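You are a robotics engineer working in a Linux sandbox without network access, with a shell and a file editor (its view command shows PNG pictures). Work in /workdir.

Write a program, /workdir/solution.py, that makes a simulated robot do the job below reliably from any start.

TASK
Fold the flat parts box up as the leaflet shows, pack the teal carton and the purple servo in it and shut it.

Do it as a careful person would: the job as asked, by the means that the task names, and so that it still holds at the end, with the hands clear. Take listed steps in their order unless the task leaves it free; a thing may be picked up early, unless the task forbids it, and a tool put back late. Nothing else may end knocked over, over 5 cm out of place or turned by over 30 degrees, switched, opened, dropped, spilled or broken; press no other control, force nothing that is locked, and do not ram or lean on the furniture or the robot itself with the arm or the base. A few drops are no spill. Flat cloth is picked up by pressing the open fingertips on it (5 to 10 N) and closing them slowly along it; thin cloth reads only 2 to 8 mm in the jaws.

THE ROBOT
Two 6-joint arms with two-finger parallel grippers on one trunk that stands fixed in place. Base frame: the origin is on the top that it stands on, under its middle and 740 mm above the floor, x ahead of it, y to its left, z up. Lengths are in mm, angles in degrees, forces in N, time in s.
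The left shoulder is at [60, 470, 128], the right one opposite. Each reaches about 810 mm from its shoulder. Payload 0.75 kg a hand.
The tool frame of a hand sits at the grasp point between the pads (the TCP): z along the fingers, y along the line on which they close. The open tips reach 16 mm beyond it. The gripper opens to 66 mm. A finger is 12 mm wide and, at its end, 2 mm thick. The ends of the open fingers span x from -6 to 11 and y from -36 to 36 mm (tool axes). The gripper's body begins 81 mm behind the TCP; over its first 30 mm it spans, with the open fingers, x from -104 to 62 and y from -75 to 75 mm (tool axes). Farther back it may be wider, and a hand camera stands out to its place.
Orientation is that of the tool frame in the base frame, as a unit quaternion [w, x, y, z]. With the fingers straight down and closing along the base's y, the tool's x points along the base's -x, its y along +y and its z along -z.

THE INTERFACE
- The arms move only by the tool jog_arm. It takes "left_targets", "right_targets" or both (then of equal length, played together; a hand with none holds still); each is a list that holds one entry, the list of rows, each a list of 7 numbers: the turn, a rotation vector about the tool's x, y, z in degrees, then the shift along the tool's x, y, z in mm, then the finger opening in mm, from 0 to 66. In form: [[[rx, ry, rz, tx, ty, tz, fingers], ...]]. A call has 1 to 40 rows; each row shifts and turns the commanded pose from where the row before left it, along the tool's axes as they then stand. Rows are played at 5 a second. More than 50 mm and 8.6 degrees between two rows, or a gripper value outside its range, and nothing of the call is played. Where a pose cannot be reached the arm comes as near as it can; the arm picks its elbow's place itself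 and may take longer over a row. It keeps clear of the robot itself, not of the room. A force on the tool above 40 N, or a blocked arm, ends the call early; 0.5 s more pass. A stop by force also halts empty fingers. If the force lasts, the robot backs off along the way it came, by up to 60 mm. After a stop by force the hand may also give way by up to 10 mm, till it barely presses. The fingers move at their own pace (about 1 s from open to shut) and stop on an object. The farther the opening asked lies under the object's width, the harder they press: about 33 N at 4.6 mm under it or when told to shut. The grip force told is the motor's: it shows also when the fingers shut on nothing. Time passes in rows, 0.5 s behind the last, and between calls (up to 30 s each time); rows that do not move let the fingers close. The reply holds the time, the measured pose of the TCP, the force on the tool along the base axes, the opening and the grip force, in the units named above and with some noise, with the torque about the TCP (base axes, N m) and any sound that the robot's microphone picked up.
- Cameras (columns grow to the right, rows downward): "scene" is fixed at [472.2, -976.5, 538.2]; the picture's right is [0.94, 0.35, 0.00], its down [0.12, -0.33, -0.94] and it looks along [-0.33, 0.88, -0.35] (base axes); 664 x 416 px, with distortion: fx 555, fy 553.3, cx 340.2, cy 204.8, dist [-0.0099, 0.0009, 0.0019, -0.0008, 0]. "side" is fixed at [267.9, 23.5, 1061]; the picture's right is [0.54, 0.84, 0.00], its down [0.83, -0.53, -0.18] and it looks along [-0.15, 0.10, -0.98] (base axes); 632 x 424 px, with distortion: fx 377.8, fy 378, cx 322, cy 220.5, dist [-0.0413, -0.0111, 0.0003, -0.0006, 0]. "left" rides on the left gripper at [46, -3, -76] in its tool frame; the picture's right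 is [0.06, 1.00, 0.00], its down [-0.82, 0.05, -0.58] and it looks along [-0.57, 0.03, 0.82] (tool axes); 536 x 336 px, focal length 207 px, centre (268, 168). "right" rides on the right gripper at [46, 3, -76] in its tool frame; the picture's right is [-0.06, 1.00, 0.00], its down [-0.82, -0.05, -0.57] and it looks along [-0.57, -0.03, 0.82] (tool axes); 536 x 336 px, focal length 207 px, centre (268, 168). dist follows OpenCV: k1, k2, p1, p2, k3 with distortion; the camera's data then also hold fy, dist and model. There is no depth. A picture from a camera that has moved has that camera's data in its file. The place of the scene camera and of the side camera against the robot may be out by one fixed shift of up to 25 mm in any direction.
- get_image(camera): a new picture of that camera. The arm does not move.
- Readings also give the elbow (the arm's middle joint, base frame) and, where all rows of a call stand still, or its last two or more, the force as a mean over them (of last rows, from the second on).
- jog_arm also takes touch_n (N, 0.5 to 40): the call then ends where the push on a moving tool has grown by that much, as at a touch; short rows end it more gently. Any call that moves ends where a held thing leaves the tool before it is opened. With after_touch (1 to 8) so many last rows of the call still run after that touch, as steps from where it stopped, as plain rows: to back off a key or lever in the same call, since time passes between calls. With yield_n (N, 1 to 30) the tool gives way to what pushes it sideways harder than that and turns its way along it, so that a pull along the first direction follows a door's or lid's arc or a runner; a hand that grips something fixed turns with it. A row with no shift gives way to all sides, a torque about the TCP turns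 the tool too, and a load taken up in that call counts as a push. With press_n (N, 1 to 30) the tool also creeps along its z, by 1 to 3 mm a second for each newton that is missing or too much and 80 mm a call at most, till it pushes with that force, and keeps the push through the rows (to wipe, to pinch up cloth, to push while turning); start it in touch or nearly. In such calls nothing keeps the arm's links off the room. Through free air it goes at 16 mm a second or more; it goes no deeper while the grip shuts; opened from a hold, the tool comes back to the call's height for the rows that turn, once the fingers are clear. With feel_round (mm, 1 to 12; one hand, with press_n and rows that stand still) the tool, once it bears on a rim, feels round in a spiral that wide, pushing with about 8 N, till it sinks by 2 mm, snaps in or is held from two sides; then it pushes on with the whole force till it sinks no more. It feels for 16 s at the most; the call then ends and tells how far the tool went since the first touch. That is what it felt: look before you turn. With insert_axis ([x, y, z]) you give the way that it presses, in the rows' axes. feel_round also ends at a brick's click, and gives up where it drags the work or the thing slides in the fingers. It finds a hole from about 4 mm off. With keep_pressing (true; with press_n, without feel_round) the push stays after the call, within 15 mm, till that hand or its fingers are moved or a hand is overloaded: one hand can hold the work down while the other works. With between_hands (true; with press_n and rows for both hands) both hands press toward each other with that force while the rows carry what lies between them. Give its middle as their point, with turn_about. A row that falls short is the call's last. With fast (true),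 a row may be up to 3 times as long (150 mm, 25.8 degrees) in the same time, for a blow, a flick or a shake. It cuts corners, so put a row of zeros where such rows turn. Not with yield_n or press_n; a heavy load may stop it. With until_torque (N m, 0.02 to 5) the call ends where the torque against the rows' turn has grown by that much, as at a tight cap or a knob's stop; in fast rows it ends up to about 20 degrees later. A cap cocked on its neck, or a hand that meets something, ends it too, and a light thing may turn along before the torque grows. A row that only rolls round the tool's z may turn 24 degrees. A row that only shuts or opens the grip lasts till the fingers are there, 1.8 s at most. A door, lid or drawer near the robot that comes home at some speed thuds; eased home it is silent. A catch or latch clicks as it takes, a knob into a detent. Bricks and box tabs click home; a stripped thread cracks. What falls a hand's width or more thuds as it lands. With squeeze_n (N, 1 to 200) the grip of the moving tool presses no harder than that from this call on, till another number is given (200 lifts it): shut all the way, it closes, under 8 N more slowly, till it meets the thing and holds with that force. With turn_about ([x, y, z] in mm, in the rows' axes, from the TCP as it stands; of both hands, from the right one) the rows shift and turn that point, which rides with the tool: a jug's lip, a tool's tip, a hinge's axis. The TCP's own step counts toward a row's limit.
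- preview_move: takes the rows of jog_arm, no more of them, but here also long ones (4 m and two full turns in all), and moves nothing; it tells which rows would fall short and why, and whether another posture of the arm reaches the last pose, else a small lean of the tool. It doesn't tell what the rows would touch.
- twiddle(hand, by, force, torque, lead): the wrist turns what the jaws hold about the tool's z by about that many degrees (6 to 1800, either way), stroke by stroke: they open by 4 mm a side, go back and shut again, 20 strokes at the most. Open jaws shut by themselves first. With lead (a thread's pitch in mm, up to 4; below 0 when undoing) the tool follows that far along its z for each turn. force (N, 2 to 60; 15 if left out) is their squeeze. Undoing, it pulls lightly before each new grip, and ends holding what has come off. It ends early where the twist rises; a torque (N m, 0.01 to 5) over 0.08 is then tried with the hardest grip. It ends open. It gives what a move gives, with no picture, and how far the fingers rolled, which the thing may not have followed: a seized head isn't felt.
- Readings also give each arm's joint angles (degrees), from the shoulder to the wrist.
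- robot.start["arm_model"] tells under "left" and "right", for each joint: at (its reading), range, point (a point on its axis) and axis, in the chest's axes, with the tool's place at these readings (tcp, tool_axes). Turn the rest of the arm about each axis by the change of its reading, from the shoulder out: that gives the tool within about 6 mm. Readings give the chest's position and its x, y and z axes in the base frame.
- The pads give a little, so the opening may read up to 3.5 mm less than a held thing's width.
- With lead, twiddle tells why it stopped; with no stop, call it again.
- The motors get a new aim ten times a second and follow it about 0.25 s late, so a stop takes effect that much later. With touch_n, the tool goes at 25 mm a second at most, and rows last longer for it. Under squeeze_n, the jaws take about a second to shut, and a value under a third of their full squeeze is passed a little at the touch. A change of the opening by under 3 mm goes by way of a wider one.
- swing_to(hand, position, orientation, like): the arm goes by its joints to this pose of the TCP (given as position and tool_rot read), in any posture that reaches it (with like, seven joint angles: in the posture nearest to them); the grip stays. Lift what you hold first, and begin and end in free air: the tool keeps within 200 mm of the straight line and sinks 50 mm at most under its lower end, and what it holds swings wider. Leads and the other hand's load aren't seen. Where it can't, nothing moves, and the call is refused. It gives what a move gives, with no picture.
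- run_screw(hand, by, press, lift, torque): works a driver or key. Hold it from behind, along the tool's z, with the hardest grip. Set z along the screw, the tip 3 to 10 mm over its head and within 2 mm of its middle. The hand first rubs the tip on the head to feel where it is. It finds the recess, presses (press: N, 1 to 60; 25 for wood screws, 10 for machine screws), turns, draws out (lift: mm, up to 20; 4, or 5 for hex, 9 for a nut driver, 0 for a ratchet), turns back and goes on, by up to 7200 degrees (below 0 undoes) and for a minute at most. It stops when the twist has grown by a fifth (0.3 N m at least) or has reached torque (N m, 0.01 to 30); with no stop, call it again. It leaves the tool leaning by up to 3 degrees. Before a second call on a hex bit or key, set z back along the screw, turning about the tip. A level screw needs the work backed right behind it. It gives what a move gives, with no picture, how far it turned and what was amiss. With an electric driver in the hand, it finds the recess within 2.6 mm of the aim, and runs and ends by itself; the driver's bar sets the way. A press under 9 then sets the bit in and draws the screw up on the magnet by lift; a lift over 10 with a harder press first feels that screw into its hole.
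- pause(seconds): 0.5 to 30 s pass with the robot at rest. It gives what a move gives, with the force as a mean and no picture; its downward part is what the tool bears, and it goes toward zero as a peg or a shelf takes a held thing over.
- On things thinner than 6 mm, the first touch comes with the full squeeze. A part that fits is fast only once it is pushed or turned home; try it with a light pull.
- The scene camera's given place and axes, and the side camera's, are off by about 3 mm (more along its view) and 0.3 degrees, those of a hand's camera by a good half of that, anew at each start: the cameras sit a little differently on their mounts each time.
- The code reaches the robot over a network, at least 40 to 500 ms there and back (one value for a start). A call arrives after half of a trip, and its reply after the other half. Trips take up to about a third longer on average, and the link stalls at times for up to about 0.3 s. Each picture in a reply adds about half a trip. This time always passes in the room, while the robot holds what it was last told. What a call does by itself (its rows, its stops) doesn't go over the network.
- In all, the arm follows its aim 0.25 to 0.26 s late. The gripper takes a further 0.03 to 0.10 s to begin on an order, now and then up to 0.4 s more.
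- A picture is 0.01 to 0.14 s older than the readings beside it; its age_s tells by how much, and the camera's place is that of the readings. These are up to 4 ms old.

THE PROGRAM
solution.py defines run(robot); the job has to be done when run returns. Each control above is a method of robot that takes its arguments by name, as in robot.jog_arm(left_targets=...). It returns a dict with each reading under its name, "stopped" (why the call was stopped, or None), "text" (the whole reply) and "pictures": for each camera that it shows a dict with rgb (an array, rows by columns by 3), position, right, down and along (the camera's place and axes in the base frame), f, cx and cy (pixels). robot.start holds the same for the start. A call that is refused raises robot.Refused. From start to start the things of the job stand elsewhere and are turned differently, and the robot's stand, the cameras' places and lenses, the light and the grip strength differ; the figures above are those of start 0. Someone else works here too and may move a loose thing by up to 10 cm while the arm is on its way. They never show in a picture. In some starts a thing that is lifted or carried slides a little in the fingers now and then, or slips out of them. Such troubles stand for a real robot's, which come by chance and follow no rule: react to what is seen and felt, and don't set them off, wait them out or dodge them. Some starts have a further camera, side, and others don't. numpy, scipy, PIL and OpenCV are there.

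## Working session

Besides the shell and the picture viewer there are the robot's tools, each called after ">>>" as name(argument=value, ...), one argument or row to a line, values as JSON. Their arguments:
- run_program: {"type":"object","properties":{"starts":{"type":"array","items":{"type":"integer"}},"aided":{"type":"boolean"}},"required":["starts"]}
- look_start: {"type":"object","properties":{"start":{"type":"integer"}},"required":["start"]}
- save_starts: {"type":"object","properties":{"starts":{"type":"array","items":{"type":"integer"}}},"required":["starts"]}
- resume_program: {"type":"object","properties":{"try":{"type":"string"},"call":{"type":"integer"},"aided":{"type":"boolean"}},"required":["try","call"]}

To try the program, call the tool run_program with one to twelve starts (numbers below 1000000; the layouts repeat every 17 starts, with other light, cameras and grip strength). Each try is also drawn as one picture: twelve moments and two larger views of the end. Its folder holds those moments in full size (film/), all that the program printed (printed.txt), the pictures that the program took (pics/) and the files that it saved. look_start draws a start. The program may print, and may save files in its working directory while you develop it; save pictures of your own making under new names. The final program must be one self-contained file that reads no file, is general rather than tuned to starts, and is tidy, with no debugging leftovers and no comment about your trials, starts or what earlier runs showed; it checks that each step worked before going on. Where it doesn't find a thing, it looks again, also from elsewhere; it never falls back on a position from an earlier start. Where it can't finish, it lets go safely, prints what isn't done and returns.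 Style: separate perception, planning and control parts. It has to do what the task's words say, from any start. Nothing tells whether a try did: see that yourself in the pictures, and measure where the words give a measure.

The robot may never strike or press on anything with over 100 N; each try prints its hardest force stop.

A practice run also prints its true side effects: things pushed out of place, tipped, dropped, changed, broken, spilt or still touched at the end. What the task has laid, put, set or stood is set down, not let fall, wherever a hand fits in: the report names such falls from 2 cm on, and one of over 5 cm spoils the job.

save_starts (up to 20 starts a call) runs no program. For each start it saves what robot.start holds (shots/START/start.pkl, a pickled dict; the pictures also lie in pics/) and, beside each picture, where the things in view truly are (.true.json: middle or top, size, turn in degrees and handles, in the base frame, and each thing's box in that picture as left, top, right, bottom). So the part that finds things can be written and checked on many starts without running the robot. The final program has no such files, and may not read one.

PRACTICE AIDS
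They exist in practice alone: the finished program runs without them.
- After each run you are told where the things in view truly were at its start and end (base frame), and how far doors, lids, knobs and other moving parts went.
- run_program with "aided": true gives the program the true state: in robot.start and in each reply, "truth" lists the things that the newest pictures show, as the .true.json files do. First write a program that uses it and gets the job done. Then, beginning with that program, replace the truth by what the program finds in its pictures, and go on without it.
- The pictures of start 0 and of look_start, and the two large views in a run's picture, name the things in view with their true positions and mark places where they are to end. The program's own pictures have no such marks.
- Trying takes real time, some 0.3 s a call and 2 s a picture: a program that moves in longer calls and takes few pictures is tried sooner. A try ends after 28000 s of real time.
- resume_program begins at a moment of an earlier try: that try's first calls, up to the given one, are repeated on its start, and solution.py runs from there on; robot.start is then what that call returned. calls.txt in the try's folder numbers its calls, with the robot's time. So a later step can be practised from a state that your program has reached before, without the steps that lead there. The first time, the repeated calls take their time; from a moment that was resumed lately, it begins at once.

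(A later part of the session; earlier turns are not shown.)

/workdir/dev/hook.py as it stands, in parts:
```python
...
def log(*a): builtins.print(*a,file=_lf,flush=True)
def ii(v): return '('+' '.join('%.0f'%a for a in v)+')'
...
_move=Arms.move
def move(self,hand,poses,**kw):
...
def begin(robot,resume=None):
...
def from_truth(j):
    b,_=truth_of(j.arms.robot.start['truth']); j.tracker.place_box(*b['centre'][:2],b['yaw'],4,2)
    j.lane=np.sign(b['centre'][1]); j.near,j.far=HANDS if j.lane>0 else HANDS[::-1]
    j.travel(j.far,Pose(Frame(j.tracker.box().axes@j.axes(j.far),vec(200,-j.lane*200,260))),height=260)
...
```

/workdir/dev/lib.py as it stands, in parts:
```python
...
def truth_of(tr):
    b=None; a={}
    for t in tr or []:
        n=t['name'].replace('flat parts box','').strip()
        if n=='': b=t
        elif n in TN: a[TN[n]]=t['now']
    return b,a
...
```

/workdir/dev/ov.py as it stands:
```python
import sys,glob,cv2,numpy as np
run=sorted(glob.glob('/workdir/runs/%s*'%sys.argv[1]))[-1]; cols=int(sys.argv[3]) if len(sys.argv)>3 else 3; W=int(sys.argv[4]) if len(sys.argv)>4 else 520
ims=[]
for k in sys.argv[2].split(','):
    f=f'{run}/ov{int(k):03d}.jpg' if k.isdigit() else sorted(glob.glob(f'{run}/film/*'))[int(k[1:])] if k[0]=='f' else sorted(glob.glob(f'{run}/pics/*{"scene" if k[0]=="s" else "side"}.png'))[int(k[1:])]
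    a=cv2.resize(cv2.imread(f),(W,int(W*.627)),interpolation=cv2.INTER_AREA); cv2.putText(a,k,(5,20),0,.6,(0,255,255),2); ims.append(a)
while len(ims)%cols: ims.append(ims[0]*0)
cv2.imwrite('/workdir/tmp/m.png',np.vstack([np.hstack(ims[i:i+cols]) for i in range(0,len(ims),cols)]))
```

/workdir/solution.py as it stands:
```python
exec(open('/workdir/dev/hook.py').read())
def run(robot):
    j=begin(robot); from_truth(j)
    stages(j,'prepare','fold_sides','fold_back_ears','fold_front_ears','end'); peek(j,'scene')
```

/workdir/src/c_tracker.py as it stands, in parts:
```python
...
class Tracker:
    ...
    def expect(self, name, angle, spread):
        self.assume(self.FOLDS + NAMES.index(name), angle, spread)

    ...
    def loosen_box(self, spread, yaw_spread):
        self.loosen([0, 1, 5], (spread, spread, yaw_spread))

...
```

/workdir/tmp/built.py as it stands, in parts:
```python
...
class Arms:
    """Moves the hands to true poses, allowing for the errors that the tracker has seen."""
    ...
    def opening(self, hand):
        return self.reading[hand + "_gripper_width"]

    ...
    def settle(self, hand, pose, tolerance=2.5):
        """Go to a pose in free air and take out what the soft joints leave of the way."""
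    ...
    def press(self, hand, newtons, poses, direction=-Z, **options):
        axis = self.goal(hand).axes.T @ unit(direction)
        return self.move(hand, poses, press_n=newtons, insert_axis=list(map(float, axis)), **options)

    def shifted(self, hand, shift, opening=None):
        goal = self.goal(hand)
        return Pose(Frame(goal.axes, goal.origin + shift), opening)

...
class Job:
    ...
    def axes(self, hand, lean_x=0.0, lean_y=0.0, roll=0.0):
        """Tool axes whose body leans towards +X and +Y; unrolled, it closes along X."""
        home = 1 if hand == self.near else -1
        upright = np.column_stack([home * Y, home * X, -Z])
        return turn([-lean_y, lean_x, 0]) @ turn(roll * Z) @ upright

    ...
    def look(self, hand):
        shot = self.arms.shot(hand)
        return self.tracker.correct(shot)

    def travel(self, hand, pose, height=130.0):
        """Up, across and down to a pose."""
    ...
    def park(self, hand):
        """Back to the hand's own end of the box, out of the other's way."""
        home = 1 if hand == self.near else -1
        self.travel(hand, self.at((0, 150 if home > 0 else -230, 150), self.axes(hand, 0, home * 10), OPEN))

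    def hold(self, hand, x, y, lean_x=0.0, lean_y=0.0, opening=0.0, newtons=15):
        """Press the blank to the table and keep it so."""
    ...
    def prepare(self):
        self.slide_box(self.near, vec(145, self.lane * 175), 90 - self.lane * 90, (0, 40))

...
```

>>> run_program(
  starts=[12],
  aided=true,
)

```text
start 12: the program ran to its end; ended at 85 s after 48 calls; force stops 0; side effects: post box is still touched; post box front is still touched; picture: runs/016_start12/film.png
truly, at the start (base frame, mm): flat parts box middle [150.0, -128.0, 2.0], turned 172.0 degrees; teal carton middle [18.0, 239.0, 8.0], turned 15.0 degrees; flat parts box inside top [150.0, -130.0, 3.0], turned 172.0 degrees; purple servo middle [119.0, 213.0, 10.0], turned -28.0 degrees; red t-shirt middle [337.0, 247.0, 40.0]; flat parts box left side middle [270.0, -146.0, 2.0], turned to 0.0 degrees (shut 90.0, open 0.0); box leaflet middle [475.0, -232.0, 133.0], turned -89.0 degrees; flat parts box left front ear middle [285.0, -40.0, 2.0], turned to -0.0 degrees (shut 90.0, open 0.0); white basket middle [325.0, 265.0, 30.0], turned -90.0 degrees; flat parts box left back ear middle [254.0, -253.0, 2.0], turned to 0.0 degrees (shut 90.0, open 0.0); flat parts box front wall middle [167.0, -19.0, 2.0], turned to -0.0 degrees (shut 90.0, open 0.0); flat parts box wall top middle [171.0, 13.0, 2.0], turned to -0.0 degrees (shut 90.0, open 0.0); flat parts box inner wall middle [176.0, 45.0, 2.0], turned to -0.0 degrees (shut 90.0, open 0.0); flat parts box back wall middle [134.0, -238.0, 2.0], turned to -0.0 degrees (shut 90.0, open 0.0); flat parts box left lid wing middle [226.0, -362.0, 2.0], turned to 0.0 degrees (shut 90.0, open 0.0); flat parts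 box right side middle [31.0, -111.0, 2.0], turned to -0.0 degrees (shut 90.0, open 0.0)
truly, at the end (base frame, mm): flat parts box middle [128.0, -191.0, 2.0], turned 168.0 degrees; teal carton middle [18.0, 239.0, 8.0], turned 15.0 degrees; flat parts box inside top [127.0, -192.0, 3.0], turned 168.0 degrees; purple servo middle [119.0, 213.0, 10.0], turned -28.0 degrees; flat parts box front wall middle [151.0, -82.0, 2.0], turned to 0.1 degrees (shut 90.0, open 0.0); flat parts box left side middle [246.0, -216.0, 2.0], turned to 0.0 degrees (shut 90.0, open 0.0); flat parts box wall top middle [158.0, -51.0, 2.0], turned to -0.0 degrees (shut 90.0, open 0.0); flat parts box inner wall middle [165.0, -20.0, 2.0], turned to -0.0 degrees (shut 90.0, open 0.0); flat parts box left front ear middle [268.0, -111.0, 2.0], turned to 0.1 degrees (shut 90.0, open 0.0); flat parts box right front ear middle [33.0, -60.0, 2.0], turned to 0.1 degrees (shut 90.0, open 0.0); flat parts box left back ear middle [223.0, -321.0, 2.0], turned to 0.2 degrees (shut 90.0, open 0.0); flat parts box right side middle [10.0, -165.0, 2.0], turned to 0.2 degrees (shut 90.0, open 0.0); flat parts box back wall middle [104.0, -299.0, 2.0], turned to -0.1 degrees (shut 90.0, open 0.0); flat parts box right back ear middle [-13.0, -270.0, 2.0], turned to 0.1 degrees (shut 90.0, open 0.0); flat parts box left lid wing middle [188.0, -428.0, 2.0], turned to 0.1 degrees (shut 90.0, open 0.0); box leaflet middle [475.0, -232.0, 133.0], turned -89.0 degrees
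truly, parts that move: flat parts box left side turns from 90 (shut) to 0 (open) degrees: 0 at the start, 0 to 0.2 on the way, 0 at the end; flat parts box left front ear turns from 90 (shut) to 0 (open) degrees: -0 at the start, -0 to 0.1 on the way, 0.1 at the end; flat parts box left back ear turns from 90 (shut) to 0 (open) degrees: 0 at the start, 0 to 0.2 on the way, 0.2 at the end; flat parts box front wall turns from 90 (shut) to 0 (open) degrees: -0 at the start, -0 to 0.1 on the way, 0.1 at the end; flat parts box wall top turns from 90 (shut) to 0 (open) degrees: -0 at the start, -0 to -0 on the way, -0 at the end; flat parts box inner wall turns from 90 (shut) to 0 (open) degrees: -0 at the start, -0 to -0 on the way, -0 at the end; flat parts box back wall turns from 90 (shut) to 0 (open) degrees: -0 at the start, -0.1 to 0.1 on the way, -0.1 at the end; flat parts box left lid wing turns from 90 (shut) to 0 (open) degrees: 0 at the start, 0 to 0.1 on the way, 0.1 at the end
```

```bash
cd /workdir; dev/L
```

```text
/workdir/runs/016_start12
== prepare call 1 t4
 L1r 45/121 (152 -130 173) T(150 -128 172)
#6 slide_box668 N (-6 83 1) lag(0 -11 4) F(1 -10 13) g66 
 L2r 56/146 (147 -175 177) T(148 -173 175)
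#11 slide_box668 N (-0 38 -1) lag(3 -3 4) F(4 1 17) g66 
 L3r 56/147 (147 -176 177) T(149 -175 175)
== fold_sides call 14 t25
 L4l 52/121 (148 -174 177) T(149 -175 175)
#18 hold649 F (-1 -65 18) lag(-1 -0 3) F(-1 2 5) g66 
#19 hold650 F (-4 -56 5) lag(-5 8 4) F(-0 -3 22) g66 
 L5r 31/68 (146 -181 176) T(149 -183 175)
#24 fold_side689 N (-117 -13 2) lag(-14 2 4) F(-13 -8 2) g66 
#25 fold_side691 N (-89 -10 35) lag(0 5 -6) F(-1 -2 -7) g66 
 L6r 27/61 (142 -184 174) T(143 -185 173)
 L7r 35/75 (142 -184 174) T(143 -185 173)
#31 fold_side689 N (-118 -14 2) lag(-14 1 4) F(-13 -8 4) g66 
#32 fold_side691 N (-87 -11 34) lag(2 4 -7) F(-2 -1 -7) g66 
 L8r 28/62 (138 -186 173) T(137 -188 171)
 L9r 34/75 (138 -185 173) T(137 -188 171)
#38 fold_side689 N (-118 -14 3) lag(-14 0 4) F(-11 -6 7) g66 
#39 fold_side691 N (-88 -12 35) lag(2 3 -7) F(-1 -1 -7) g66 
 L10r 26/62 (135 -187 171) T(132 -189 169)
 L11r 35/74 (135 -187 171) T(132 -189 169)
#45 fold_side689 N (-118 -14 4) lag(-14 1 4) F(-12 -7 5) g66 
#46 fold_side691 N (-89 -10 37) lag(0 5 -5) F(-2 -3 -6) g66 
 L12r 28/67 (132 -188 170) T(128 -191 168)
UNFINISHED a side could not be lifted
 peek scene ('(128 -191 2 168)', 0)
48 85.0 s get_image
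```

```bash
cd /workdir; cat runs/013_start12/solution.py; W=150 dev/L 013 | head -42; python3 dev/ov.py 016 5,6,f5,f6 2 800
```

```text
import sys; sys.path.insert(0,'/workdir/dev')
from ops import *
def run(robot):
    d=Dev(robot); P,B=d.box(); N,F='right','left'; s=-1; Y=0
    RF=frame(B@[0,.47,-1],x=B@[0,-1,0])
    d.go(right=[(P(-150,20,150),frame(B@[.3,0,-1],x=B@[0,1,0]))],left=[(P(30,-150,230),RF,0)],step=45,tag='pre')
    d.go(left=[(tcp(P(30,-20,70),RF),),(tcp(P(30,-20,6),RF),)],tag='low')
    d.press(F,15,keep_pressing=True,rows=10,tag='hold')
    for tilt,push in((8,18),(45,18),(31,18)):
        R=frame(B@[-np.tan(np.radians(tilt))*s,0,-1],x=B@[0,1,0]); sg=np.sign(R[:,1]@B@[s,0,0])
        T=lambda x,z,g=66: (tcp(P(s*x,Y,z),R,sg*g/2),R,g)
        tip=lambda: tipof(d,N,sg*33)
        d.go(right=[T(158,40)],tag='over%d'%tilt); d.pic(N); P,B=d.box()
        d.go(right=[T(158,4)],tag='low'); d.press(N,4,rows=6,tag='table'); print(tip()); z=tip()[2]
        d.go(right=[T(150-push,z)],step=8,tag='edge'); print(tip()); d.pic(N)
        for dz in (8,12,16,20):
            d.go(right=[T(150-push,z+dz)],step=2,tag='up%d'%dz); print(tip()); d.pic(N)
        d.go(right=[T(170,25)],tag='off'); d.pic(N)
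/workdir/runs/013_start12
[3.7|4] pre left p[141.8 29. 227.9] dp[0.6 4.3 -2.1] dr[0.9 -0.6 0.2] F[-2.4 9.9 -3.2] g0.0/24.9 q[76 2 91 9 65 -24] 
[3.7|4] pre right p[297.6 -166.3 148.9] dp[1.8 2.4 -1.1] dr[0.2 -0.2 -0.1] F[5.6 6.9 -0.5] g65.9/0.1 q[45 13 90 13 87 -39] 
[6.5|7] low left p[127.2 -97.6 23. ] dp[3.2 -0.1 3. ] dr[0.3 -0.9 0.1] F[-0.1 -1.6 4.2] g0.0/25.0 q[81 35 81 10 40 -23] 
[9.3|13] hold left p[128. -103. 21.7] dp[4. -5.5 1.7] dr[-1.6 -1. 0.2] F[-1. 3.4 16.1] g0.0/25.0 q[81 36 81 10 38 -24] 
[10.9|15] over8 right p[277.5 -143.9 65.9] dp[1.3 1.8 6. ] dr[0.6 -0.2 -0.1] F[0.9 1.2 4.7] g65.9/0.0 q[53 15 102 8 66 -33] 
 PIC 1 ([151.0, -135.0, 2.0], 172.0, 0) {}
[12.6|19] low right p[278.1 -150. 29.2] dp[0.9 2.7 5.3] dr[0.5 -0.5 0.1] F[1.5 1.3 4. ] g65.9/0.0 q[52 18 106 8 60 -34] 
[14.6|24] table right p[279.4 -150. 19.9] dp[2.2 2.7 -4. ] dr[0.6 -0.5 -0.1] F[0.2 0. 9.5] g65.8/0.1 q[52 19 106 8 58 -34] 
[-159.9 -3.2 0.2]
[16.1|27] edge right p[272.5 -151.4 19.3] dp[21. -2.3 -0.8] dr[1.1 -1.5 -1. ] F[14.8 5.7 5. ] g65.6/0.2 q[53 18 109 8 56 -33] 
[-153.6 -0.6 0.1]
 PIC 2 ([151.0, -135.0, 2.0], 172.0, 0) {}
[18.2|33] up8 right p[268.8 -154.8 19.7] dp[17.3 -5.7 -8.4] dr[0.1 -0.8 -1.4] F[12.1 2.9 -5.2] g65.6/0.5 q[53 18 109 8 57 -32] 
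[-150.2 3.9 0.2]
 PIC 3 ([147.0, -136.0, 2.0], 171.0, 0) {}
[19.9|36] up12 right p[267.8 -156.1 21.4] dp[16.3 -7. -10.7] dr[-0.1 -0.6 -1.4] F[11.8 4.6 -7. ] g65.6/0.1 q[53 17 109 8 58 -32] 
[-153.2 1.2 1.8]
 PIC 4 ([146.0, -137.0, 2.0], 170.0, 0) {'left side': 2.0}
[21.5|40] up16 right p[266.8 -157.3 24.7] dp[15.3 -8.2 -11.4] dr[-0.2 -0.5 -1.4] F[9.3 1.5 -7.9] g65.6/0.1 q[53 17 109 8 58 -32] 
[-153.2 -1.2 5. ]
 PIC 5 ([145.0, -137.0, 2.0], 170.0, 0) {'left side': 4.7}
[23.1|44] up20 right p[265.8 -158.2 26.8] dp[14.3 -9.1 -13.3] dr[-0.6 -0.2 -1.4] F[7.7 -0.8 -8.9] g65.6/0.4 q[53 16 109 8 59 -32] 
[-153.3 -0.2 7. ]
 PIC 6 ([145.0, -137.0, 2.0], 170.0, 0) {'left side': 7.0}
[24.7|47] off right p[288.3 -154.7 40.9] dp[-0.8 -0.3 -4. ] dr[0.3 -0.1 -0.2] F[-6.3 -7.4 0. ] g65.6/0.2 q[50 17 104 8 62 -35] 
 PIC 7 ([145.0, -137.0, 2.0], 170.0, 0) {}
[27.1|52] over45 right p[295.9 -155.6 69.6] dp[0.7 -0.3 -4.7] dr[0. -0.6 -0.1] F[-8.5 -6.1 0.6] g65.6/0.0 q[38 32 85 31 96 -50] 
 PIC 8 ([145.0, -137.0, 2.0], 170.0, 0) {}
[28.7|55] low right p[288.8 -159.5 39.5] dp[0.5 3.2 1.2] dr[0.8 -0.7 0.5] F[-0.8 0.7 8.1] g65.6/0.0 q[38 34 89 31 91 -54] 
[30.7|57] table right p[288.8 -159.5 39.2] dp[0.5 3.2 0.9] dr[0.9 -0.7 0.6] F[-2.8 -2.2 8. ] g65.5/0.1 q[38 34 89 31 91 -54] 
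[-158.2 -4. 5. ]
[32.3|60] edge right p[282.9 -161.6 39.1] dp[20.2 -3.4 -0.2] dr[1.9 -1.7 -1.9] F[17.5 5.5 8. ] g65.6/0.0 q[38 31 93 32 87 -54] 
[-153.3 -1. 5.1]
 PIC 9 ([145.0, -138.0, 2.0], 170.0, 0) {}
[34.3|63] up8 right p[280.1 -164.2 39.1] dp[17.4 -6. -8.2] dr[0.7 -1.3 -2.1] F[14.1 2.5 -2.1] g65.6/0.3 q[38 31 94 32 88 -53] 
[-150.7 1.8 5.1]
 PIC 10 ([144.0, -138.0, 2.0], 169.0, 0) {}
[35.9|66] up12 right p[279.1 -165.5 39.5] dp[16.4 -7.3 -11.8] dr[0.1 -1. -2.1] F[13.7 2.7 -6.4] g65.6/0.4 q[38 31 94 32 88 -52] 
[-150.8 0.8 5.4]
 PIC 11 ([143.0, -138.0, 2.0], 169.0, 0) {}
[37.6|70] up16 right p[278.3 -165.8 42.5] dp[15.6 -7.6 -12.8] dr[0. -0.8 -2. ] F[13.7 4. -7.2] g65.6/0.3 q[38 31 94 31 89 -52] 
```

View /workdir/tmp/m.png

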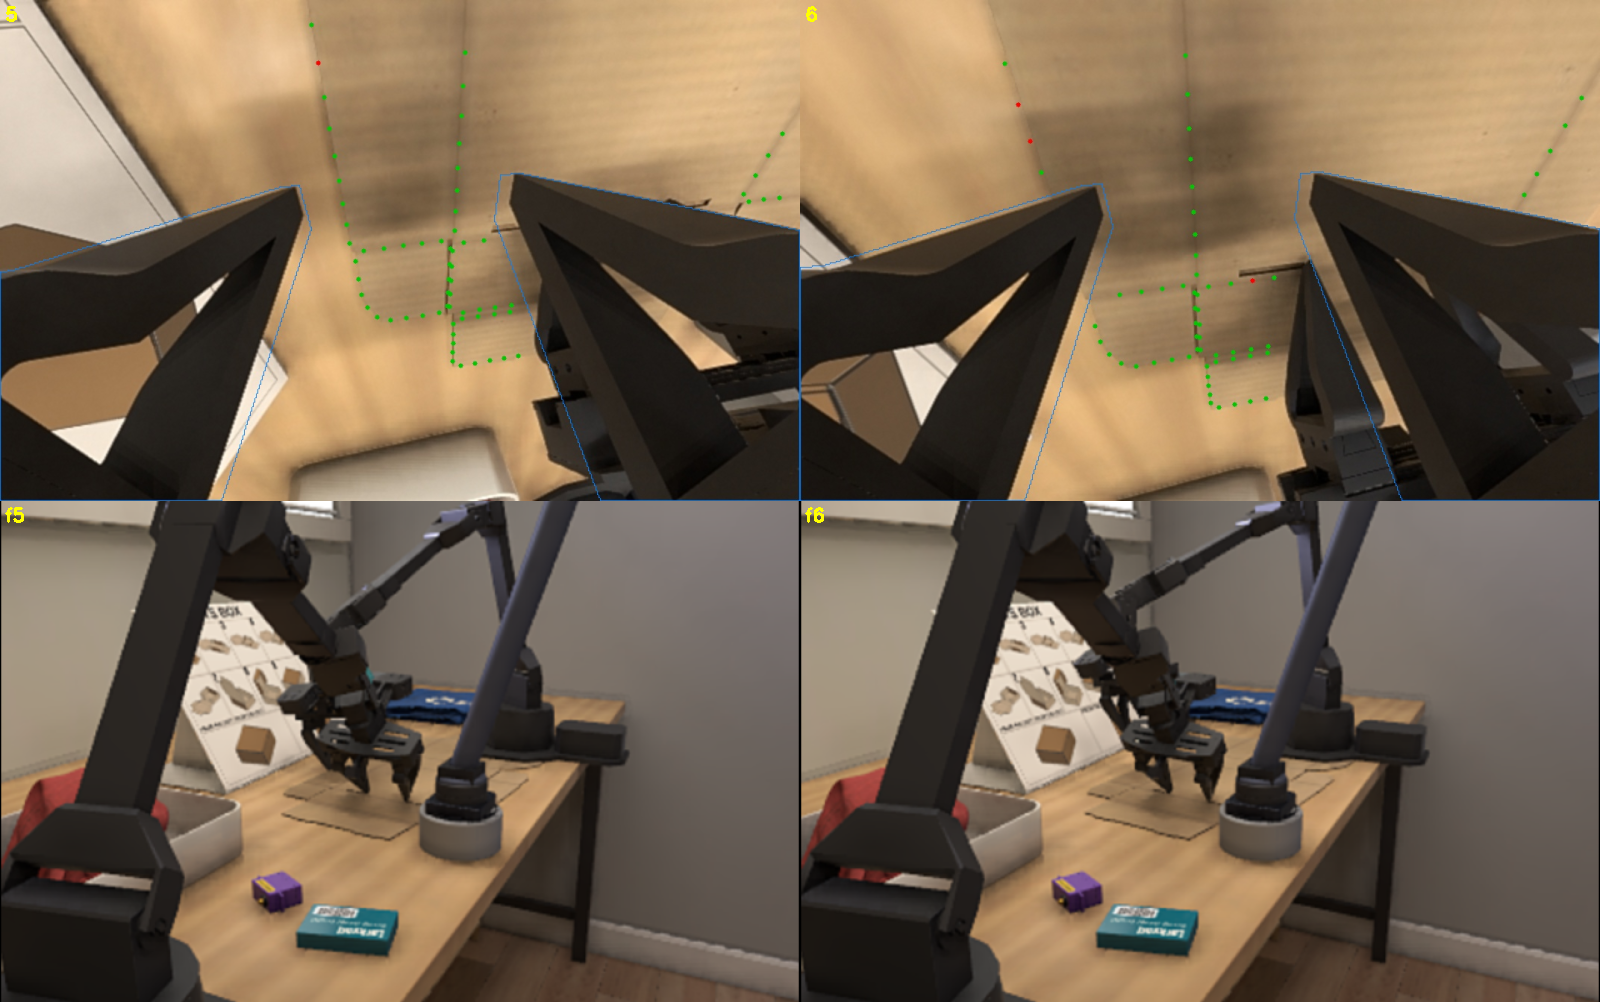

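```bash
cd /workdir; cat > solution.py <<'E'
exec(open('/workdir/dev/hook.py').read())
def run(robot):
    j=begin(robot,('016','fold_sides')); self=j; A=j.arms; hand=j.near; s=-1; y=-25; name=('side',s)
    j.park(j.near); j.hold(j.far,0,-50,lean_y=-28,opening=OPEN,newtons=20)
    def finger(x, z, lean, opening=OPEN): return self.at((s * x, y, z), self.axes(hand, s * lean), opening, s * X)
    import builtins
    def see(tag):
        j.tracker.loosen_box(2,.7); j.tracker.expect(name,6,4); j.look(hand); log('     ',tag,j.tip(hand,s*X))
    for lean in (10,25):
        j.travel(hand, finger(156,40,lean),height=40 if lean>10 else 130); j.look(hand)
        A.settle(hand, finger(156,9,lean)); see('low')
        A.press(hand,2,[STILL]*6); see('table')
        A.move(hand,[A.shifted(hand,j.tracker.box().axes@X*-s*16)],step=4); see('push')
        for dz in (6,5,5,5,5):
            A.move(hand,[A.shifted(hand,Z*dz+j.tracker.box().axes@X*-s*1)],step=2); see('up')
        A.move(hand,[finger(165,30,lean)])
E
sed -i 's/while fr.f_code.co_name in(.press.,)/while fr.f_code.co_name in("press",)/' dev/hook.py
```

```text
(no output)
```

>>> resume_program(
  try="016_start12",
  call=14,
  aided=true,
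)

```text
start 12: the program ran to its end; ended at 85 s after 46 calls; force stops 0; side effects: post box is still touched; picture: runs/017_start12/film.png
truly, at the start (base frame, mm): flat parts box middle [150.0, -128.0, 2.0], turned 172.0 degrees; teal carton middle [18.0, 239.0, 8.0], turned 15.0 degrees; flat parts box inside top [150.0, -130.0, 3.0], turned 172.0 degrees; purple servo middle [119.0, 213.0, 10.0], turned -28.0 degrees; red t-shirt middle [337.0, 247.0, 40.0]; flat parts box left side middle [270.0, -146.0, 2.0], turned to 0.0 degrees (shut 90.0, open 0.0); box leaflet middle [475.0, -232.0, 133.0], turned -89.0 degrees; flat parts box left front ear middle [285.0, -40.0, 2.0], turned to -0.0 degrees (shut 90.0, open 0.0); white basket middle [325.0, 265.0, 30.0], turned -90.0 degrees; flat parts box left back ear middle [254.0, -253.0, 2.0], turned to 0.0 degrees (shut 90.0, open 0.0); flat parts box front wall middle [167.0, -19.0, 2.0], turned to -0.0 degrees (shut 90.0, open 0.0); flat parts box wall top middle [171.0, 13.0, 2.0], turned to -0.0 degrees (shut 90.0, open 0.0); flat parts box inner wall middle [176.0, 45.0, 2.0], turned to -0.0 degrees (shut 90.0, open 0.0); flat parts box back wall middle [134.0, -238.0, 2.0], turned to -0.0 degrees (shut 90.0, open 0.0); flat parts box left lid wing middle [226.0, -362.0, 2.0], turned to 0.0 degrees (shut 90.0, open 0.0); flat parts box right side middle [31.0, -111.0, 2.0], turned to -0.0 degrees (shut 90.0, open 0.0)
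truly, at the end (base frame, mm): flat parts box middle [148.0, -189.0, 2.0], turned 175.0 degrees; teal carton middle [18.0, 239.0, 8.0], turned 15.0 degrees; flat parts box inside top [148.0, -191.0, 3.0], turned 175.0 degrees; purple servo middle [119.0, 213.0, 10.0], turned -28.0 degrees; flat parts box front wall middle [159.0, -79.0, 2.0], turned to 0.0 degrees (shut 90.0, open 0.0); flat parts box left side middle [269.0, -200.0, 2.0], turned to 0.7 degrees (shut 90.0, open 0.0); flat parts box wall top middle [162.0, -47.0, 2.0], turned to -0.0 degrees (shut 90.0, open 0.0); flat parts box left front ear middle [278.0, -93.0, 2.0], turned to 0.0 degrees (shut 90.0, open 0.0); flat parts box inner wall middle [165.0, -15.0, 2.0], turned to -0.0 degrees (shut 90.0, open 0.0); flat parts box right front ear middle [38.0, -71.0, 2.0], turned to 0.0 degrees (shut 90.0, open 0.0); flat parts box right side middle [28.0, -178.0, 2.0], turned to 0.1 degrees (shut 90.0, open 0.0); flat parts box left back ear middle [258.0, -308.0, 2.0], turned to 0.2 degrees (shut 90.0, open 0.0); flat parts box back wall middle [138.0, -299.0, 2.0], turned to 0.0 degrees (shut 90.0, open 0.0); box leaflet middle [475.0, -232.0, 133.0], turned -89.0 degrees; flat parts box right back ear middle [18.0, -285.0, 2.0], turned to 0.2 degrees (shut 90.0, open 0.0); flat parts box left lid wing middle [237.0, -418.0, 2.0], turned to 0.0 degrees (shut 90.0, open 0.0)
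truly, parts that move: flat parts box left side turns from 90 (shut) to 0 (open) degrees: 0 at the start, 0 to 2.6 on the way, 0.7 at the end; flat parts box left front ear turns from 90 (shut) to 0 (open) degrees: -0 at the start, -0 to -0 on the way, 0 at the end; flat parts box left back ear turns from 90 (shut) to 0 (open) degrees: 0 at the start, 0 to 0.3 on the way, 0.2 at the end; flat parts box front wall turns from 90 (shut) to 0 (open) degrees: -0 at the start, -0 to 0.2 on the way, 0 at the end; flat parts box wall top turns from 90 (shut) to 0 (open) degrees: -0 at the start, -0 to -0 on the way, -0 at the end; flat parts box inner wall turns from 90 (shut) to 0 (open) degrees: -0 at the start, -0 to -0 on the way, -0 at the end; flat parts box back wall turns from 90 (shut) to 0 (open) degrees: -0 at the start, -0 to 0.1 on the way, 0 at the end; flat parts box left lid wing turns from 90 (shut) to 0 (open) degrees: 0 at the start, 0 to 0 on the way, 0 at the end
```

```bash
cd /workdir; dev/L | paste -s -d' ' | sed 's/ #/\n#/g'
```

```text
/workdir/runs/017_start12  L1l 48/109 (148 -175 177) T(149 -177 175)
#19 hold649 F (-1 -50 19) lag(-1 0 3) F(-0 2 3) g66 
#20 hold650 F (-4 -42 7) lag(-4 7 4) F(-1 -3 21) g66   L2r 24/61 (147 -183 176) T(150 -186 175)  L3r 27/58 (147 -184 176) T(150 -186 175)  low [-156.6 -25.9 10.9]
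#26 run12 N (-124 -25 11) lag(-0 -0 4) F(-0 1 5) g66   L4r 28/58 (147 -184 176) T(150 -186 175)  table [-156.6 -25.5 6.8]
#28 run13 N (-112 -23 5) lag(-4 2 -3) F(-9 -8 -2) g66   L5r 28/58 (147 -184 176) T(150 -187 175)  push [-144.1 -22.3 0.8]
#30 run15 N (-107 -23 9) lag(-1 2 -5) F(-5 -6 -7) g66   L6r 28/61 (147 -184 176) T(150 -187 175)  up [-139.8 -22.6 4.7]
#32 run15 N (-106 -22 14) lag(-1 3 -6) F(-5 -6 -6) g66   L7r 24/61 (147 -184 176) T(150 -187 175)  up [-138.4 -21.9 9. ]
#34 run15 N (-104 -21 18) lag(0 4 -7) F(-3 -2 -7) g66   L8r 24/62 (147 -184 176) T(150 -187 175)  up [-136. -21.4 13.3]
#36 run15 N (-102 -21 23) lag(1 4 -7) F(-1 -1 -8) g66   L9r 23/63 (147 -184 176) T(150 -187 175)  up [-134.6 -21. 17.9]
#38 run15 N (-100 -21 28) lag(1 5 -7) F(0 -1 -8) g66   L10r 24/64 (147 -185 176) T(150 -187 175)  up [-132.7 -21.2 23.1]
#40 run16 N (-132 -21 36) lag(0 4 0) F(6 6 -0) g66   L11r 37/90 (147 -185 177) T(150 -187 175)  L12r 36/81 (147 -185 177) T(150 -187 175)  low [-157.6 -25.2 9.1]
#46 run12 N (-128 -25 18) lag(-1 0 4) F(0 -1 4) g66   L13r 35/78 (147 -185 177) T(150 -187 175)  table [-157.6 -25.2 4.2]
#48 run13 N (-119 -22 11) lag(-8 3 -2) F(-13 -8 -3) g66   L14r 34/79 (147 -185 176) T(149 -188 175)  push [-149.4 -23.6 -1.5]
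#50 run15 N (-119 -23 14) lag(-9 4 -6) F(-12 -7 -6) g66   L15r 35/80 (146 -186 176) T(149 -188 175) s-=3/4  up [-149.2 -24. 0.6]
#52 run15 N (-109 -28 20) lag(-0 0 -5) F(-7 -8 -5) g66   L16r 33/83 (146 -186 176) T(148 -189 175)  up [-139. -28.6 6.1]
#54 run15 N (-108 -27 24) lag(0 1 -6) F(-6 -6 -6) g66   L17r 34/83 (146 -187 176) T(148 -189 175)  up [-137.5 -27.7 10.4]
#56 run15 N (-107 -27 29) lag(0 2 -7) F(-4 -6 -7) g66   L18r 35/83 (147 -187 176) T(148 -189 175)  up [-136.3 -27.4 14.6]
#58 run15 N (-104 -27 33) lag(1 2 -7) F(-3 -4 -6) g66   L19r 34/84 (147 -187 176) T(148 -189 175)  up [-133.9 -27. 19. ]
#60 run16 N (-132 -24 45) lag(3 1 1) F(7 7 -0) g66  60 84.7 s jog_arm
```

```bash
cd /workdir; cat > solution.py <<'E'
exec(open('/workdir/dev/hook.py').read())
Arms.move=lambda self,h,p,**k: (_move(self,h,p,**k) or log('STOP',self.reading['stopped']))
def run(robot):
    j=begin(robot); from_truth(j); j.prepare(); self=j; A=j.arms; hand=j.near; y=-30
    j.park(j.near); j.hold(j.far,0,-45,lean_y=-28,opening=OPEN,newtons=20)
    for var,lean in (('A',8),('B',8),('C',8),('D',8),('B',22),('C',22)):
      for s in (-1,1):
        name=('side',s)
        def finger(x, z, opening=OPEN): return self.at((s * x, y, z), self.axes(hand, s * lean), opening, s * X)
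        def st():
            return ii(j.tip(hand,s*X)[[0,2]])+'g%.0f/%.0f'%(A.opening(hand),A.reading[hand+'_gripper_force'])
        def ang():
            r=A.robot.get_image(camera=hand); return truth_of(r['truth'])[1].get(name)
        if var!='A' or s>0: j.travel(hand,j.at((0,130,100),j.axes(hand,0,15),OPEN),height=100)
        j.travel(hand, finger(156,30),height=100); j.tracker.loosen_box(4,1.5); j.look(hand); inw=j.tracker.box().axes@X*-s
        A.settle(hand, finger(156,7)); A.press(hand,4,[STILL]*8); out=[st()]
        up=lambda dz,dx=0,g=None: A.shifted(hand,Z*dz+inw*dx,g)
        if var=='A':
            A.move(hand,[up(0,24)],step=8); out+=[st()]; A.move(hand,[up(8),STILL,STILL],step=2); out+=[st()]; A.move(hand,[up(20,6)],step=2)
        if var=='B':
            A.move(hand,[Pose(None,0)],squeeze_n=6); out+=[st()]; A.move(hand,[up(10)],step=1.5); out+=[st()]; A.move(hand,[up(18)],step=2)
        if var=='C':
            A.move(hand,[Pose(None,40)]); out+=[st()]; A.move(hand,[up(2*k,0,40-2.4*k) for k in range(1,15)],step=3)
        if var=='D':
            A.move(hand,[up(0,10,44)],step=4); out+=[st()]; A.move(hand,[up(7)],step=2); out+=[st()]; A.move(hand,[up(4*k,2*k,44-6*k) for k in range(1,6)],step=5)
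        log('==',var,lean,s,*out,st(),'->',ang())
        A.move(hand,[up(0,-25,OPEN),up(30,-25,OPEN)],squeeze_n=200,step=20)
E
```

```text
(no output)
```

>>> run_program(
  starts=[12,4],
  aided=true,
)

```text
start 12: the program ran to its end; ended at 258 s after 140 calls; force stops 0; side effects: post box is still touched; picture: runs/018_start12/film.png
truly, at the start (base frame, mm): flat parts box middle [150.0, -128.0, 2.0], turned 172.0 degrees; teal carton middle [18.0, 239.0, 8.0], turned 15.0 degrees; flat parts box inside top [150.0, -130.0, 3.0], turned 172.0 degrees; purple servo middle [119.0, 213.0, 10.0], turned -28.0 degrees; red t-shirt middle [337.0, 247.0, 40.0]; flat parts box left side middle [270.0, -146.0, 2.0], turned to 0.0 degrees (shut 90.0, open 0.0); box leaflet middle [475.0, -232.0, 133.0], turned -89.0 degrees; flat parts box left front ear middle [285.0, -40.0, 2.0], turned to -0.0 degrees (shut 90.0, open 0.0); white basket middle [325.0, 265.0, 30.0], turned -90.0 degrees; flat parts box left back ear middle [254.0, -253.0, 2.0], turned to 0.0 degrees (shut 90.0, open 0.0); flat parts box front wall middle [167.0, -19.0, 2.0], turned to -0.0 degrees (shut 90.0, open 0.0); flat parts box wall top middle [171.0, 13.0, 2.0], turned to -0.0 degrees (shut 90.0, open 0.0); flat parts box inner wall middle [176.0, 45.0, 2.0], turned to -0.0 degrees (shut 90.0, open 0.0); flat parts box back wall middle [134.0, -238.0, 2.0], turned to -0.0 degrees (shut 90.0, open 0.0); flat parts box left lid wing middle [226.0, -362.0, 2.0], turned to 0.0 degrees (shut 90.0, open 0.0); flat parts box right side middle [31.0, -111.0, 2.0], turned to -0.0 degrees (shut 90.0, open 0.0)
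truly, at the end (base frame, mm): flat parts box middle [151.0, -197.0, 2.0], turned 172.0 degrees; teal carton middle [18.0, 239.0, 8.0], turned 15.0 degrees; flat parts box inside top [151.0, -199.0, 3.0], turned 172.0 degrees; purple servo middle [119.0, 213.0, 10.0], turned -28.0 degrees; flat parts box front wall middle [166.0, -87.0, 2.0], turned to 0.2 degrees (shut 90.0, open 0.0); flat parts box right side middle [31.0, -181.0, 2.0], turned to 0.0 degrees (shut 90.0, open 0.0); flat parts box wall top middle [170.0, -55.0, 2.0], turned to -0.1 degrees (shut 90.0, open 0.0); flat parts box right front ear middle [46.0, -74.0, 2.0], turned to 0.1 degrees (shut 90.0, open 0.0); flat parts box inner wall middle [174.0, -24.0, 2.0], turned to -0.0 degrees (shut 90.0, open 0.0); flat parts box left front ear middle [283.0, -106.0, 11.0], turned to -0.0 degrees (shut 90.0, open 0.0); flat parts box left side middle [269.0, -213.0, 11.0], turned to 18.4 degrees (shut 90.0, open 0.0); flat parts box right back ear middle [17.0, -288.0, 2.0], turned to 0.1 degrees (shut 90.0, open 0.0); flat parts box back wall middle [136.0, -307.0, 2.0], turned to 0.0 degrees (shut 90.0, open 0.0); flat parts box left back ear middle [255.0, -320.0, 11.0], turned to 0.2 degrees (shut 90.0, open 0.0); flat parts box right lid wing middle [13.0, -400.0, 2.0], turned to 0.0 degrees (shut 90.0, open 0.0); flat parts box lid middle [122.0, -411.0, 2.0], turned to -0.0 degrees (shut 90.0, open 0.0)
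truly, parts that move: flat parts box left side turns from 90 (shut) to 0 (open) degrees: 0 at the start, 0 to 44.5 on the way, 18.4 at the end; flat parts box left front ear turns from 90 (shut) to 0 (open) degrees: -0 at the start, -0 to -0 on the way, -0 at the end; flat parts box left back ear turns from 90 (shut) to 0 (open) degrees: 0 at the start, 0 to 0.2 on the way, 0.2 at the end; flat parts box front wall turns from 90 (shut) to 0 (open) degrees: -0 at the start, -0 to 0.2 on the way, 0.2 at the end; flat parts box wall top turns from 90 (shut) to 0 (open) degrees: -0 at the start, -0.1 to -0 on the way, -0.1 at the end; flat parts box inner wall turns from 90 (shut) to 0 (open) degrees: -0 at the start, -0 to -0 on the way, -0 at the end; flat parts box back wall turns from 90 (shut) to 0 (open) degrees: -0 at the start, -0 to 0.1 on the way, 0 at the end; flat parts box left lid wing turns from 90 (shut) to 0 (open) degrees: 0 at the start, 0 to 0.1 on the way, 0 at the end

start 4: the program ran to its end; ended at 223 s after 135 calls; force stops 0; side effects: post box is still touched; picture: runs/018_start4/film.png
truly, at the start (base frame, mm): flat parts box middle [182.0, -202.0, 2.0], turned -176.0 degrees; teal carton middle [59.0, 181.0, 8.0], turned -84.0 degrees; flat parts box inside top [182.0, -204.0, 3.0], turned -176.0 degrees; purple servo middle [138.0, 244.0, 10.0], turned -82.0 degrees; flat parts box left front ear middle [294.0, -86.0, 2.0], turned to -0.0 degrees (shut 90.0, open 0.0); red t-shirt middle [337.0, 247.0, 40.0]; flat parts box inner wall middle [169.0, -27.0, 2.0], turned to -0.0 degrees (shut 90.0, open 0.0); box leaflet middle [470.0, -198.0, 133.0], turned -81.0 degrees; flat parts box wall top middle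 [172.0, -59.0, 2.0], turned to -0.0 degrees (shut 90.0, open 0.0); white basket middle [325.0, 265.0, 30.0], turned -90.0 degrees; flat parts box front wall middle [174.0, -91.0, 2.0], turned to -0.0 degrees (shut 90.0, open 0.0); flat parts box left side middle [303.0, -193.0, 2.0], turned to 0.0 degrees (shut 90.0, open 0.0); flat parts box left back ear middle [310.0, -300.0, 2.0], turned to 0.0 degrees (shut 90.0, open 0.0); flat parts box back wall middle [191.0, -312.0, 2.0], turned to -0.0 degrees (shut 90.0, open 0.0); flat parts box left lid wing middle [308.0, -413.0, 2.0], turned to 0.0 degrees (shut 90.0, open 0.0); flat parts box lid middle [198.0, -418.0, 2.0], turned to 0.0 degrees (shut 90.0, open 0.0)
truly, at the end (base frame, mm): flat parts box middle [142.0, -197.0, 2.0], turned -180.0 degrees; teal carton middle [59.0, 181.0, 8.0], turned -84.0 degrees; flat parts box inside top [142.0, -199.0, 3.0], turned -180.0 degrees; purple servo middle [138.0, 244.0, 10.0], turned -82.0 degrees; flat parts box front wall middle [142.0, -86.0, 2.0], turned to 0.3 degrees (shut 90.0, open 0.0); flat parts box right side middle [22.0, -197.0, 2.0], turned to 0.0 degrees (shut 90.0, open 0.0); flat parts box wall top middle [142.0, -54.0, 2.0], turned to -0.0 degrees (shut 90.0, open 0.0); flat parts box right front ear middle [22.0, -90.0, 2.0], turned to 0.2 degrees (shut 90.0, open 0.0); flat parts box inner wall middle [142.0, -22.0, 2.0], turned to -0.0 degrees (shut 90.0, open 0.0); flat parts box left front ear middle [260.0, -89.0, 13.0], turned to -0.0 degrees (shut 90.0, open 0.0); flat parts box left side middle [261.0, -197.0, 13.0], turned to 23.1 degrees (shut 90.0, open 0.0); flat parts box right back ear middle [22.0, -305.0, 2.0], turned to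 0.2 degrees (shut 90.0, open 0.0); flat parts box back wall middle [143.0, -308.0, 2.0], turned to 0.0 degrees (shut 90.0, open 0.0); flat parts box left back ear middle [261.0, -304.0, 13.0], turned to 0.2 degrees (shut 90.0, open 0.0); flat parts box right lid wing middle [34.0, -417.0, 2.0], turned to 0.0 degrees (shut 90.0, open 0.0); flat parts box lid middle [143.0, -413.0, 2.0], turned to -0.0 degrees (shut 90.0, open 0.0)
truly, parts that move: flat parts box left front ear turns from 90 (shut) to 0 (open) degrees: -0 at the start, -0 to -0 on the way, -0 at the end; flat parts box inner wall turns from 90 (shut) to 0 (open) degrees: -0 at the start, -0 to -0 on the way, -0 at the end; flat parts box wall top turns from 90 (shut) to 0 (open) degrees: -0 at the start, -0 to -0 on the way, -0 at the end; flat parts box front wall turns from 90 (shut) to 0 (open) degrees: -0 at the start, -0 to 0.4 on the way, 0.3 at the end; flat parts box left side turns from 90 (shut) to 0 (open) degrees: 0 at the start, 0 to 49.1 on the way, 23.1 at the end; flat parts box left back ear turns from 90 (shut) to 0 (open) degrees: 0 at the start, 0 to 0.2 on the way, 0.2 at the end; flat parts box back wall turns from 90 (shut) to 0 (open) degrees: -0 at the start, -0 to 0.2 on the way, 0 at the end; flat parts box left lid wing turns from 90 (shut) to 0 (open) degrees: 0 at the start, 0 to 0.1 on the way, 0.1 at the end
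```

```bash
cd /workdir; dev/L | paste -s -d' ' | sed 's/  L/\nL/g' | cut -c1-200
```

```text
/workdir/runs/018_start12
L1r 46/122 (152 -130 173) T(150 -128 172)
L2r 54/147 (147 -176 177) T(149 -173 175)
L3r 54/143 (147 -176 177) T(149 -174 175)
L4l 43/97 (148 -175 177) T(149 -174 175)
L5r 24/57 (147 -182 177) T(150 -183 175) == A 8 -1 (-157 -4)g66/0 (-151 -4)g66/1 (-147 -4)g66/0 (-142 12)g66/0 -> 16.2
L6r 24/61 (148 -182 175) T(142 -188 173) == A 8 1 (155 -4)g66/0 (152 -5)g66/1 (144 -3)g66/0 (125 14)g66/0 -> 0.1
L7r 24/57 (146 -185 175) T(150 -189 175) == B 8 -1 (-157 -5)g66/0 (-150 -4)g32/4 (-148 -2)g32/4 (-142 16)g16/4 -> 21.0
L8r 26/60 (149 -184 173) T(142 -192 172) s-=5/-0 == B 8 1 (156 -3)g65/0 (145 -3)g21/3 (143 -0)g18/4 (122 17)g0/7 -> 0.0
L9r 28/57 (143 -187 174) T(148 -193 173) s-=5/-0 == C 8 -1 (-157 -5)g66/0 (-150 -4)g41/2 (-139 19)g10/10 -> 29.7
L10r 27/61 (149 -187 172) T(142 -194 171) s-=10/-0 == C 8 1 (156 -3)g66/0 (148 -2)g40/2 (125 19)g6/0 -> 0.2
L11r 27/57 (142 -186 173) T(147 -195 172) s-=10/-0 == D 8 -1 (-157 -5)g66/0 (-149 -4)g46/9 (-147 -3)g45/4 (-132 22)g15/7 -> 43.9
L12r 27/59 (146 -187 171) T(140 -196 170) s-=19/-0 == D 8 1 (156 -2)g65/0 (150 -2)g45/3 (147 -2)g45/3 (110 17)g15/0 -> 0.0
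L13r 22/81 (142 -184 174) T(152 -197 173) s-=18/-0 STOP stopped in row 7 (right hand): the held thing left the tool; the commanded pose is now the measured one == B 22 -1 (-157 -1)g65/0 (-143 1)g27/7 
L14r 34/82 (159 -187 172) T(151 -197 172) s-=19/-0 == B 22 1 (155 1)g65/0 (124 11)g0/0 (121 13)g0/0 (121 31)g0/0 -> 0.0
L15r 17/67 (150 -194 173) T(151 -197 172) s-=19/0 == C 22 -1 (-157 -5)g66/0 (-144 -2)g40/0 (-131 23)g7/1 -> 41.6
L16r 35/90 (157 -193 171) T(151 -197 172) s-=18/0 == C 22 1 (154 -4)g66/0 (143 -0)g40/0 (125 26)g7/0 -> 0.0 140 258.2 s jog_arm /workdir/runs/018_start4 STOP None
L1r 43/131 (183 -204 -176) T(182 -202 -176)
L2r 54/140 (145 -175 182) T(142 -173 -177)
L3l 57/123 (143 -177 182) T(142 -173 -177)
L4r 24/57 (140 -180 182) T(143 -182 -177) == A 8 -1 (-157 3)g66/0 (-150 3)g66/0 (-147 5)g66/0 (-141 23)g66/0 -> 20.0
L5r 21/55 (143 -186 182) T(136 -188 -179) s-=4/-0 == A 8 1 (157 2)g65/0 (150 2)g66/0 (145 4)g66/0 (127 22)g66/0 -> 0.4
L6r 25/58 (141 -186 183) T(145 -189 -177) == B 8 -1 (-156 1)g66/0 (-148 2)g36/3 (-147 4)g34/4 (-142 19)g23/3 -> 21.8
L7r 24/56 (145 -188 182) T(140 -192 -179) s-=5/-0 == B 8 1 (158 1)g66/0 (148 4)g24/4 (123 9)g0/20 (123 26)g0/21 -> 0.6
L8r 24/57 (139 -189 182) T(142 -192 -179) s-=5/-0 == C 8 -1 (-156 1)g65/0 (-149 1)g41/2 (-139 24)g11/13 -> 28.5
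L9r 25/58 (144 -190 181) T(137 -194 180) s-=9/-0 == C 8 1 (157 1)g66/0 (149 3)g41/2 (126 25)g7/0 -> 0.9
L10r 24/55 (136 -190 182) T(140 -194 -179) s-=9/0 == D 8 -1 (-156 1)g66/0 (-149 2)g46/3 (-147 5)g46/4 (-127 31)g12/18 -> 42.5
L11r 26/57 (139 -191 180) T(131 -197 179) s-=17/0 == D 8 1 (157 1)g66/0 (149 2)g45/4 (148 4)g45/3 (111 24)g14/0 -> 0.3
L12r 28/76 (133 -189 182) T(140 -197 180) s-=17/0 == B 22 -1 (-157 10)g65/0 (-138 15)g21/5 (-135 19)g18/5 (-124 32)g8/3 -> 49.1
L13r 27/73 (150 -191 181) T(140 -197 180) s-=23/0 == B 22 1 (157 -0)g65/0 (148 4)g22/4 (147 9)g20/4 (126 31)g0/22 -> 0.0
L14r 17/76 (140 -199 181) T(142 -197 -180) s-=23/0 == C 22 -1 (-156 -2)g65/0 (-145 -0)g40/0 (-120 22)g8/16 -> 48.1
L15r 35/83 (150 -197 180) T(142 -197 -180) s-=23/0 == C 22 1 (156 -0)g65/0 (147 3)g40/1 (125 30)g6/0 -> 0.0 135 223.2 s jog_arm
```

```bash
cd /workdir; python3 - <<'E'
import cv2,glob,numpy as np
r='runs/018_start4/'
fs=sorted(glob.glob(r+'pics/*right.png'))
ims=[cv2.imread(f) for f in (fs[5],fs[6])]+[cv2.imread(f) for f in sorted(glob.glob(r+'film/*'))[3:7:3]]
ims=[cv2.resize(a,(900,564),interpolation=cv2.INTER_CUBIC) for a in ims]
cv2.imwrite('tmp/m.png',np.vstack([np.hstack(ims[:2]),np.hstack(ims[2:])]))
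E
```

```text
(no output)
```

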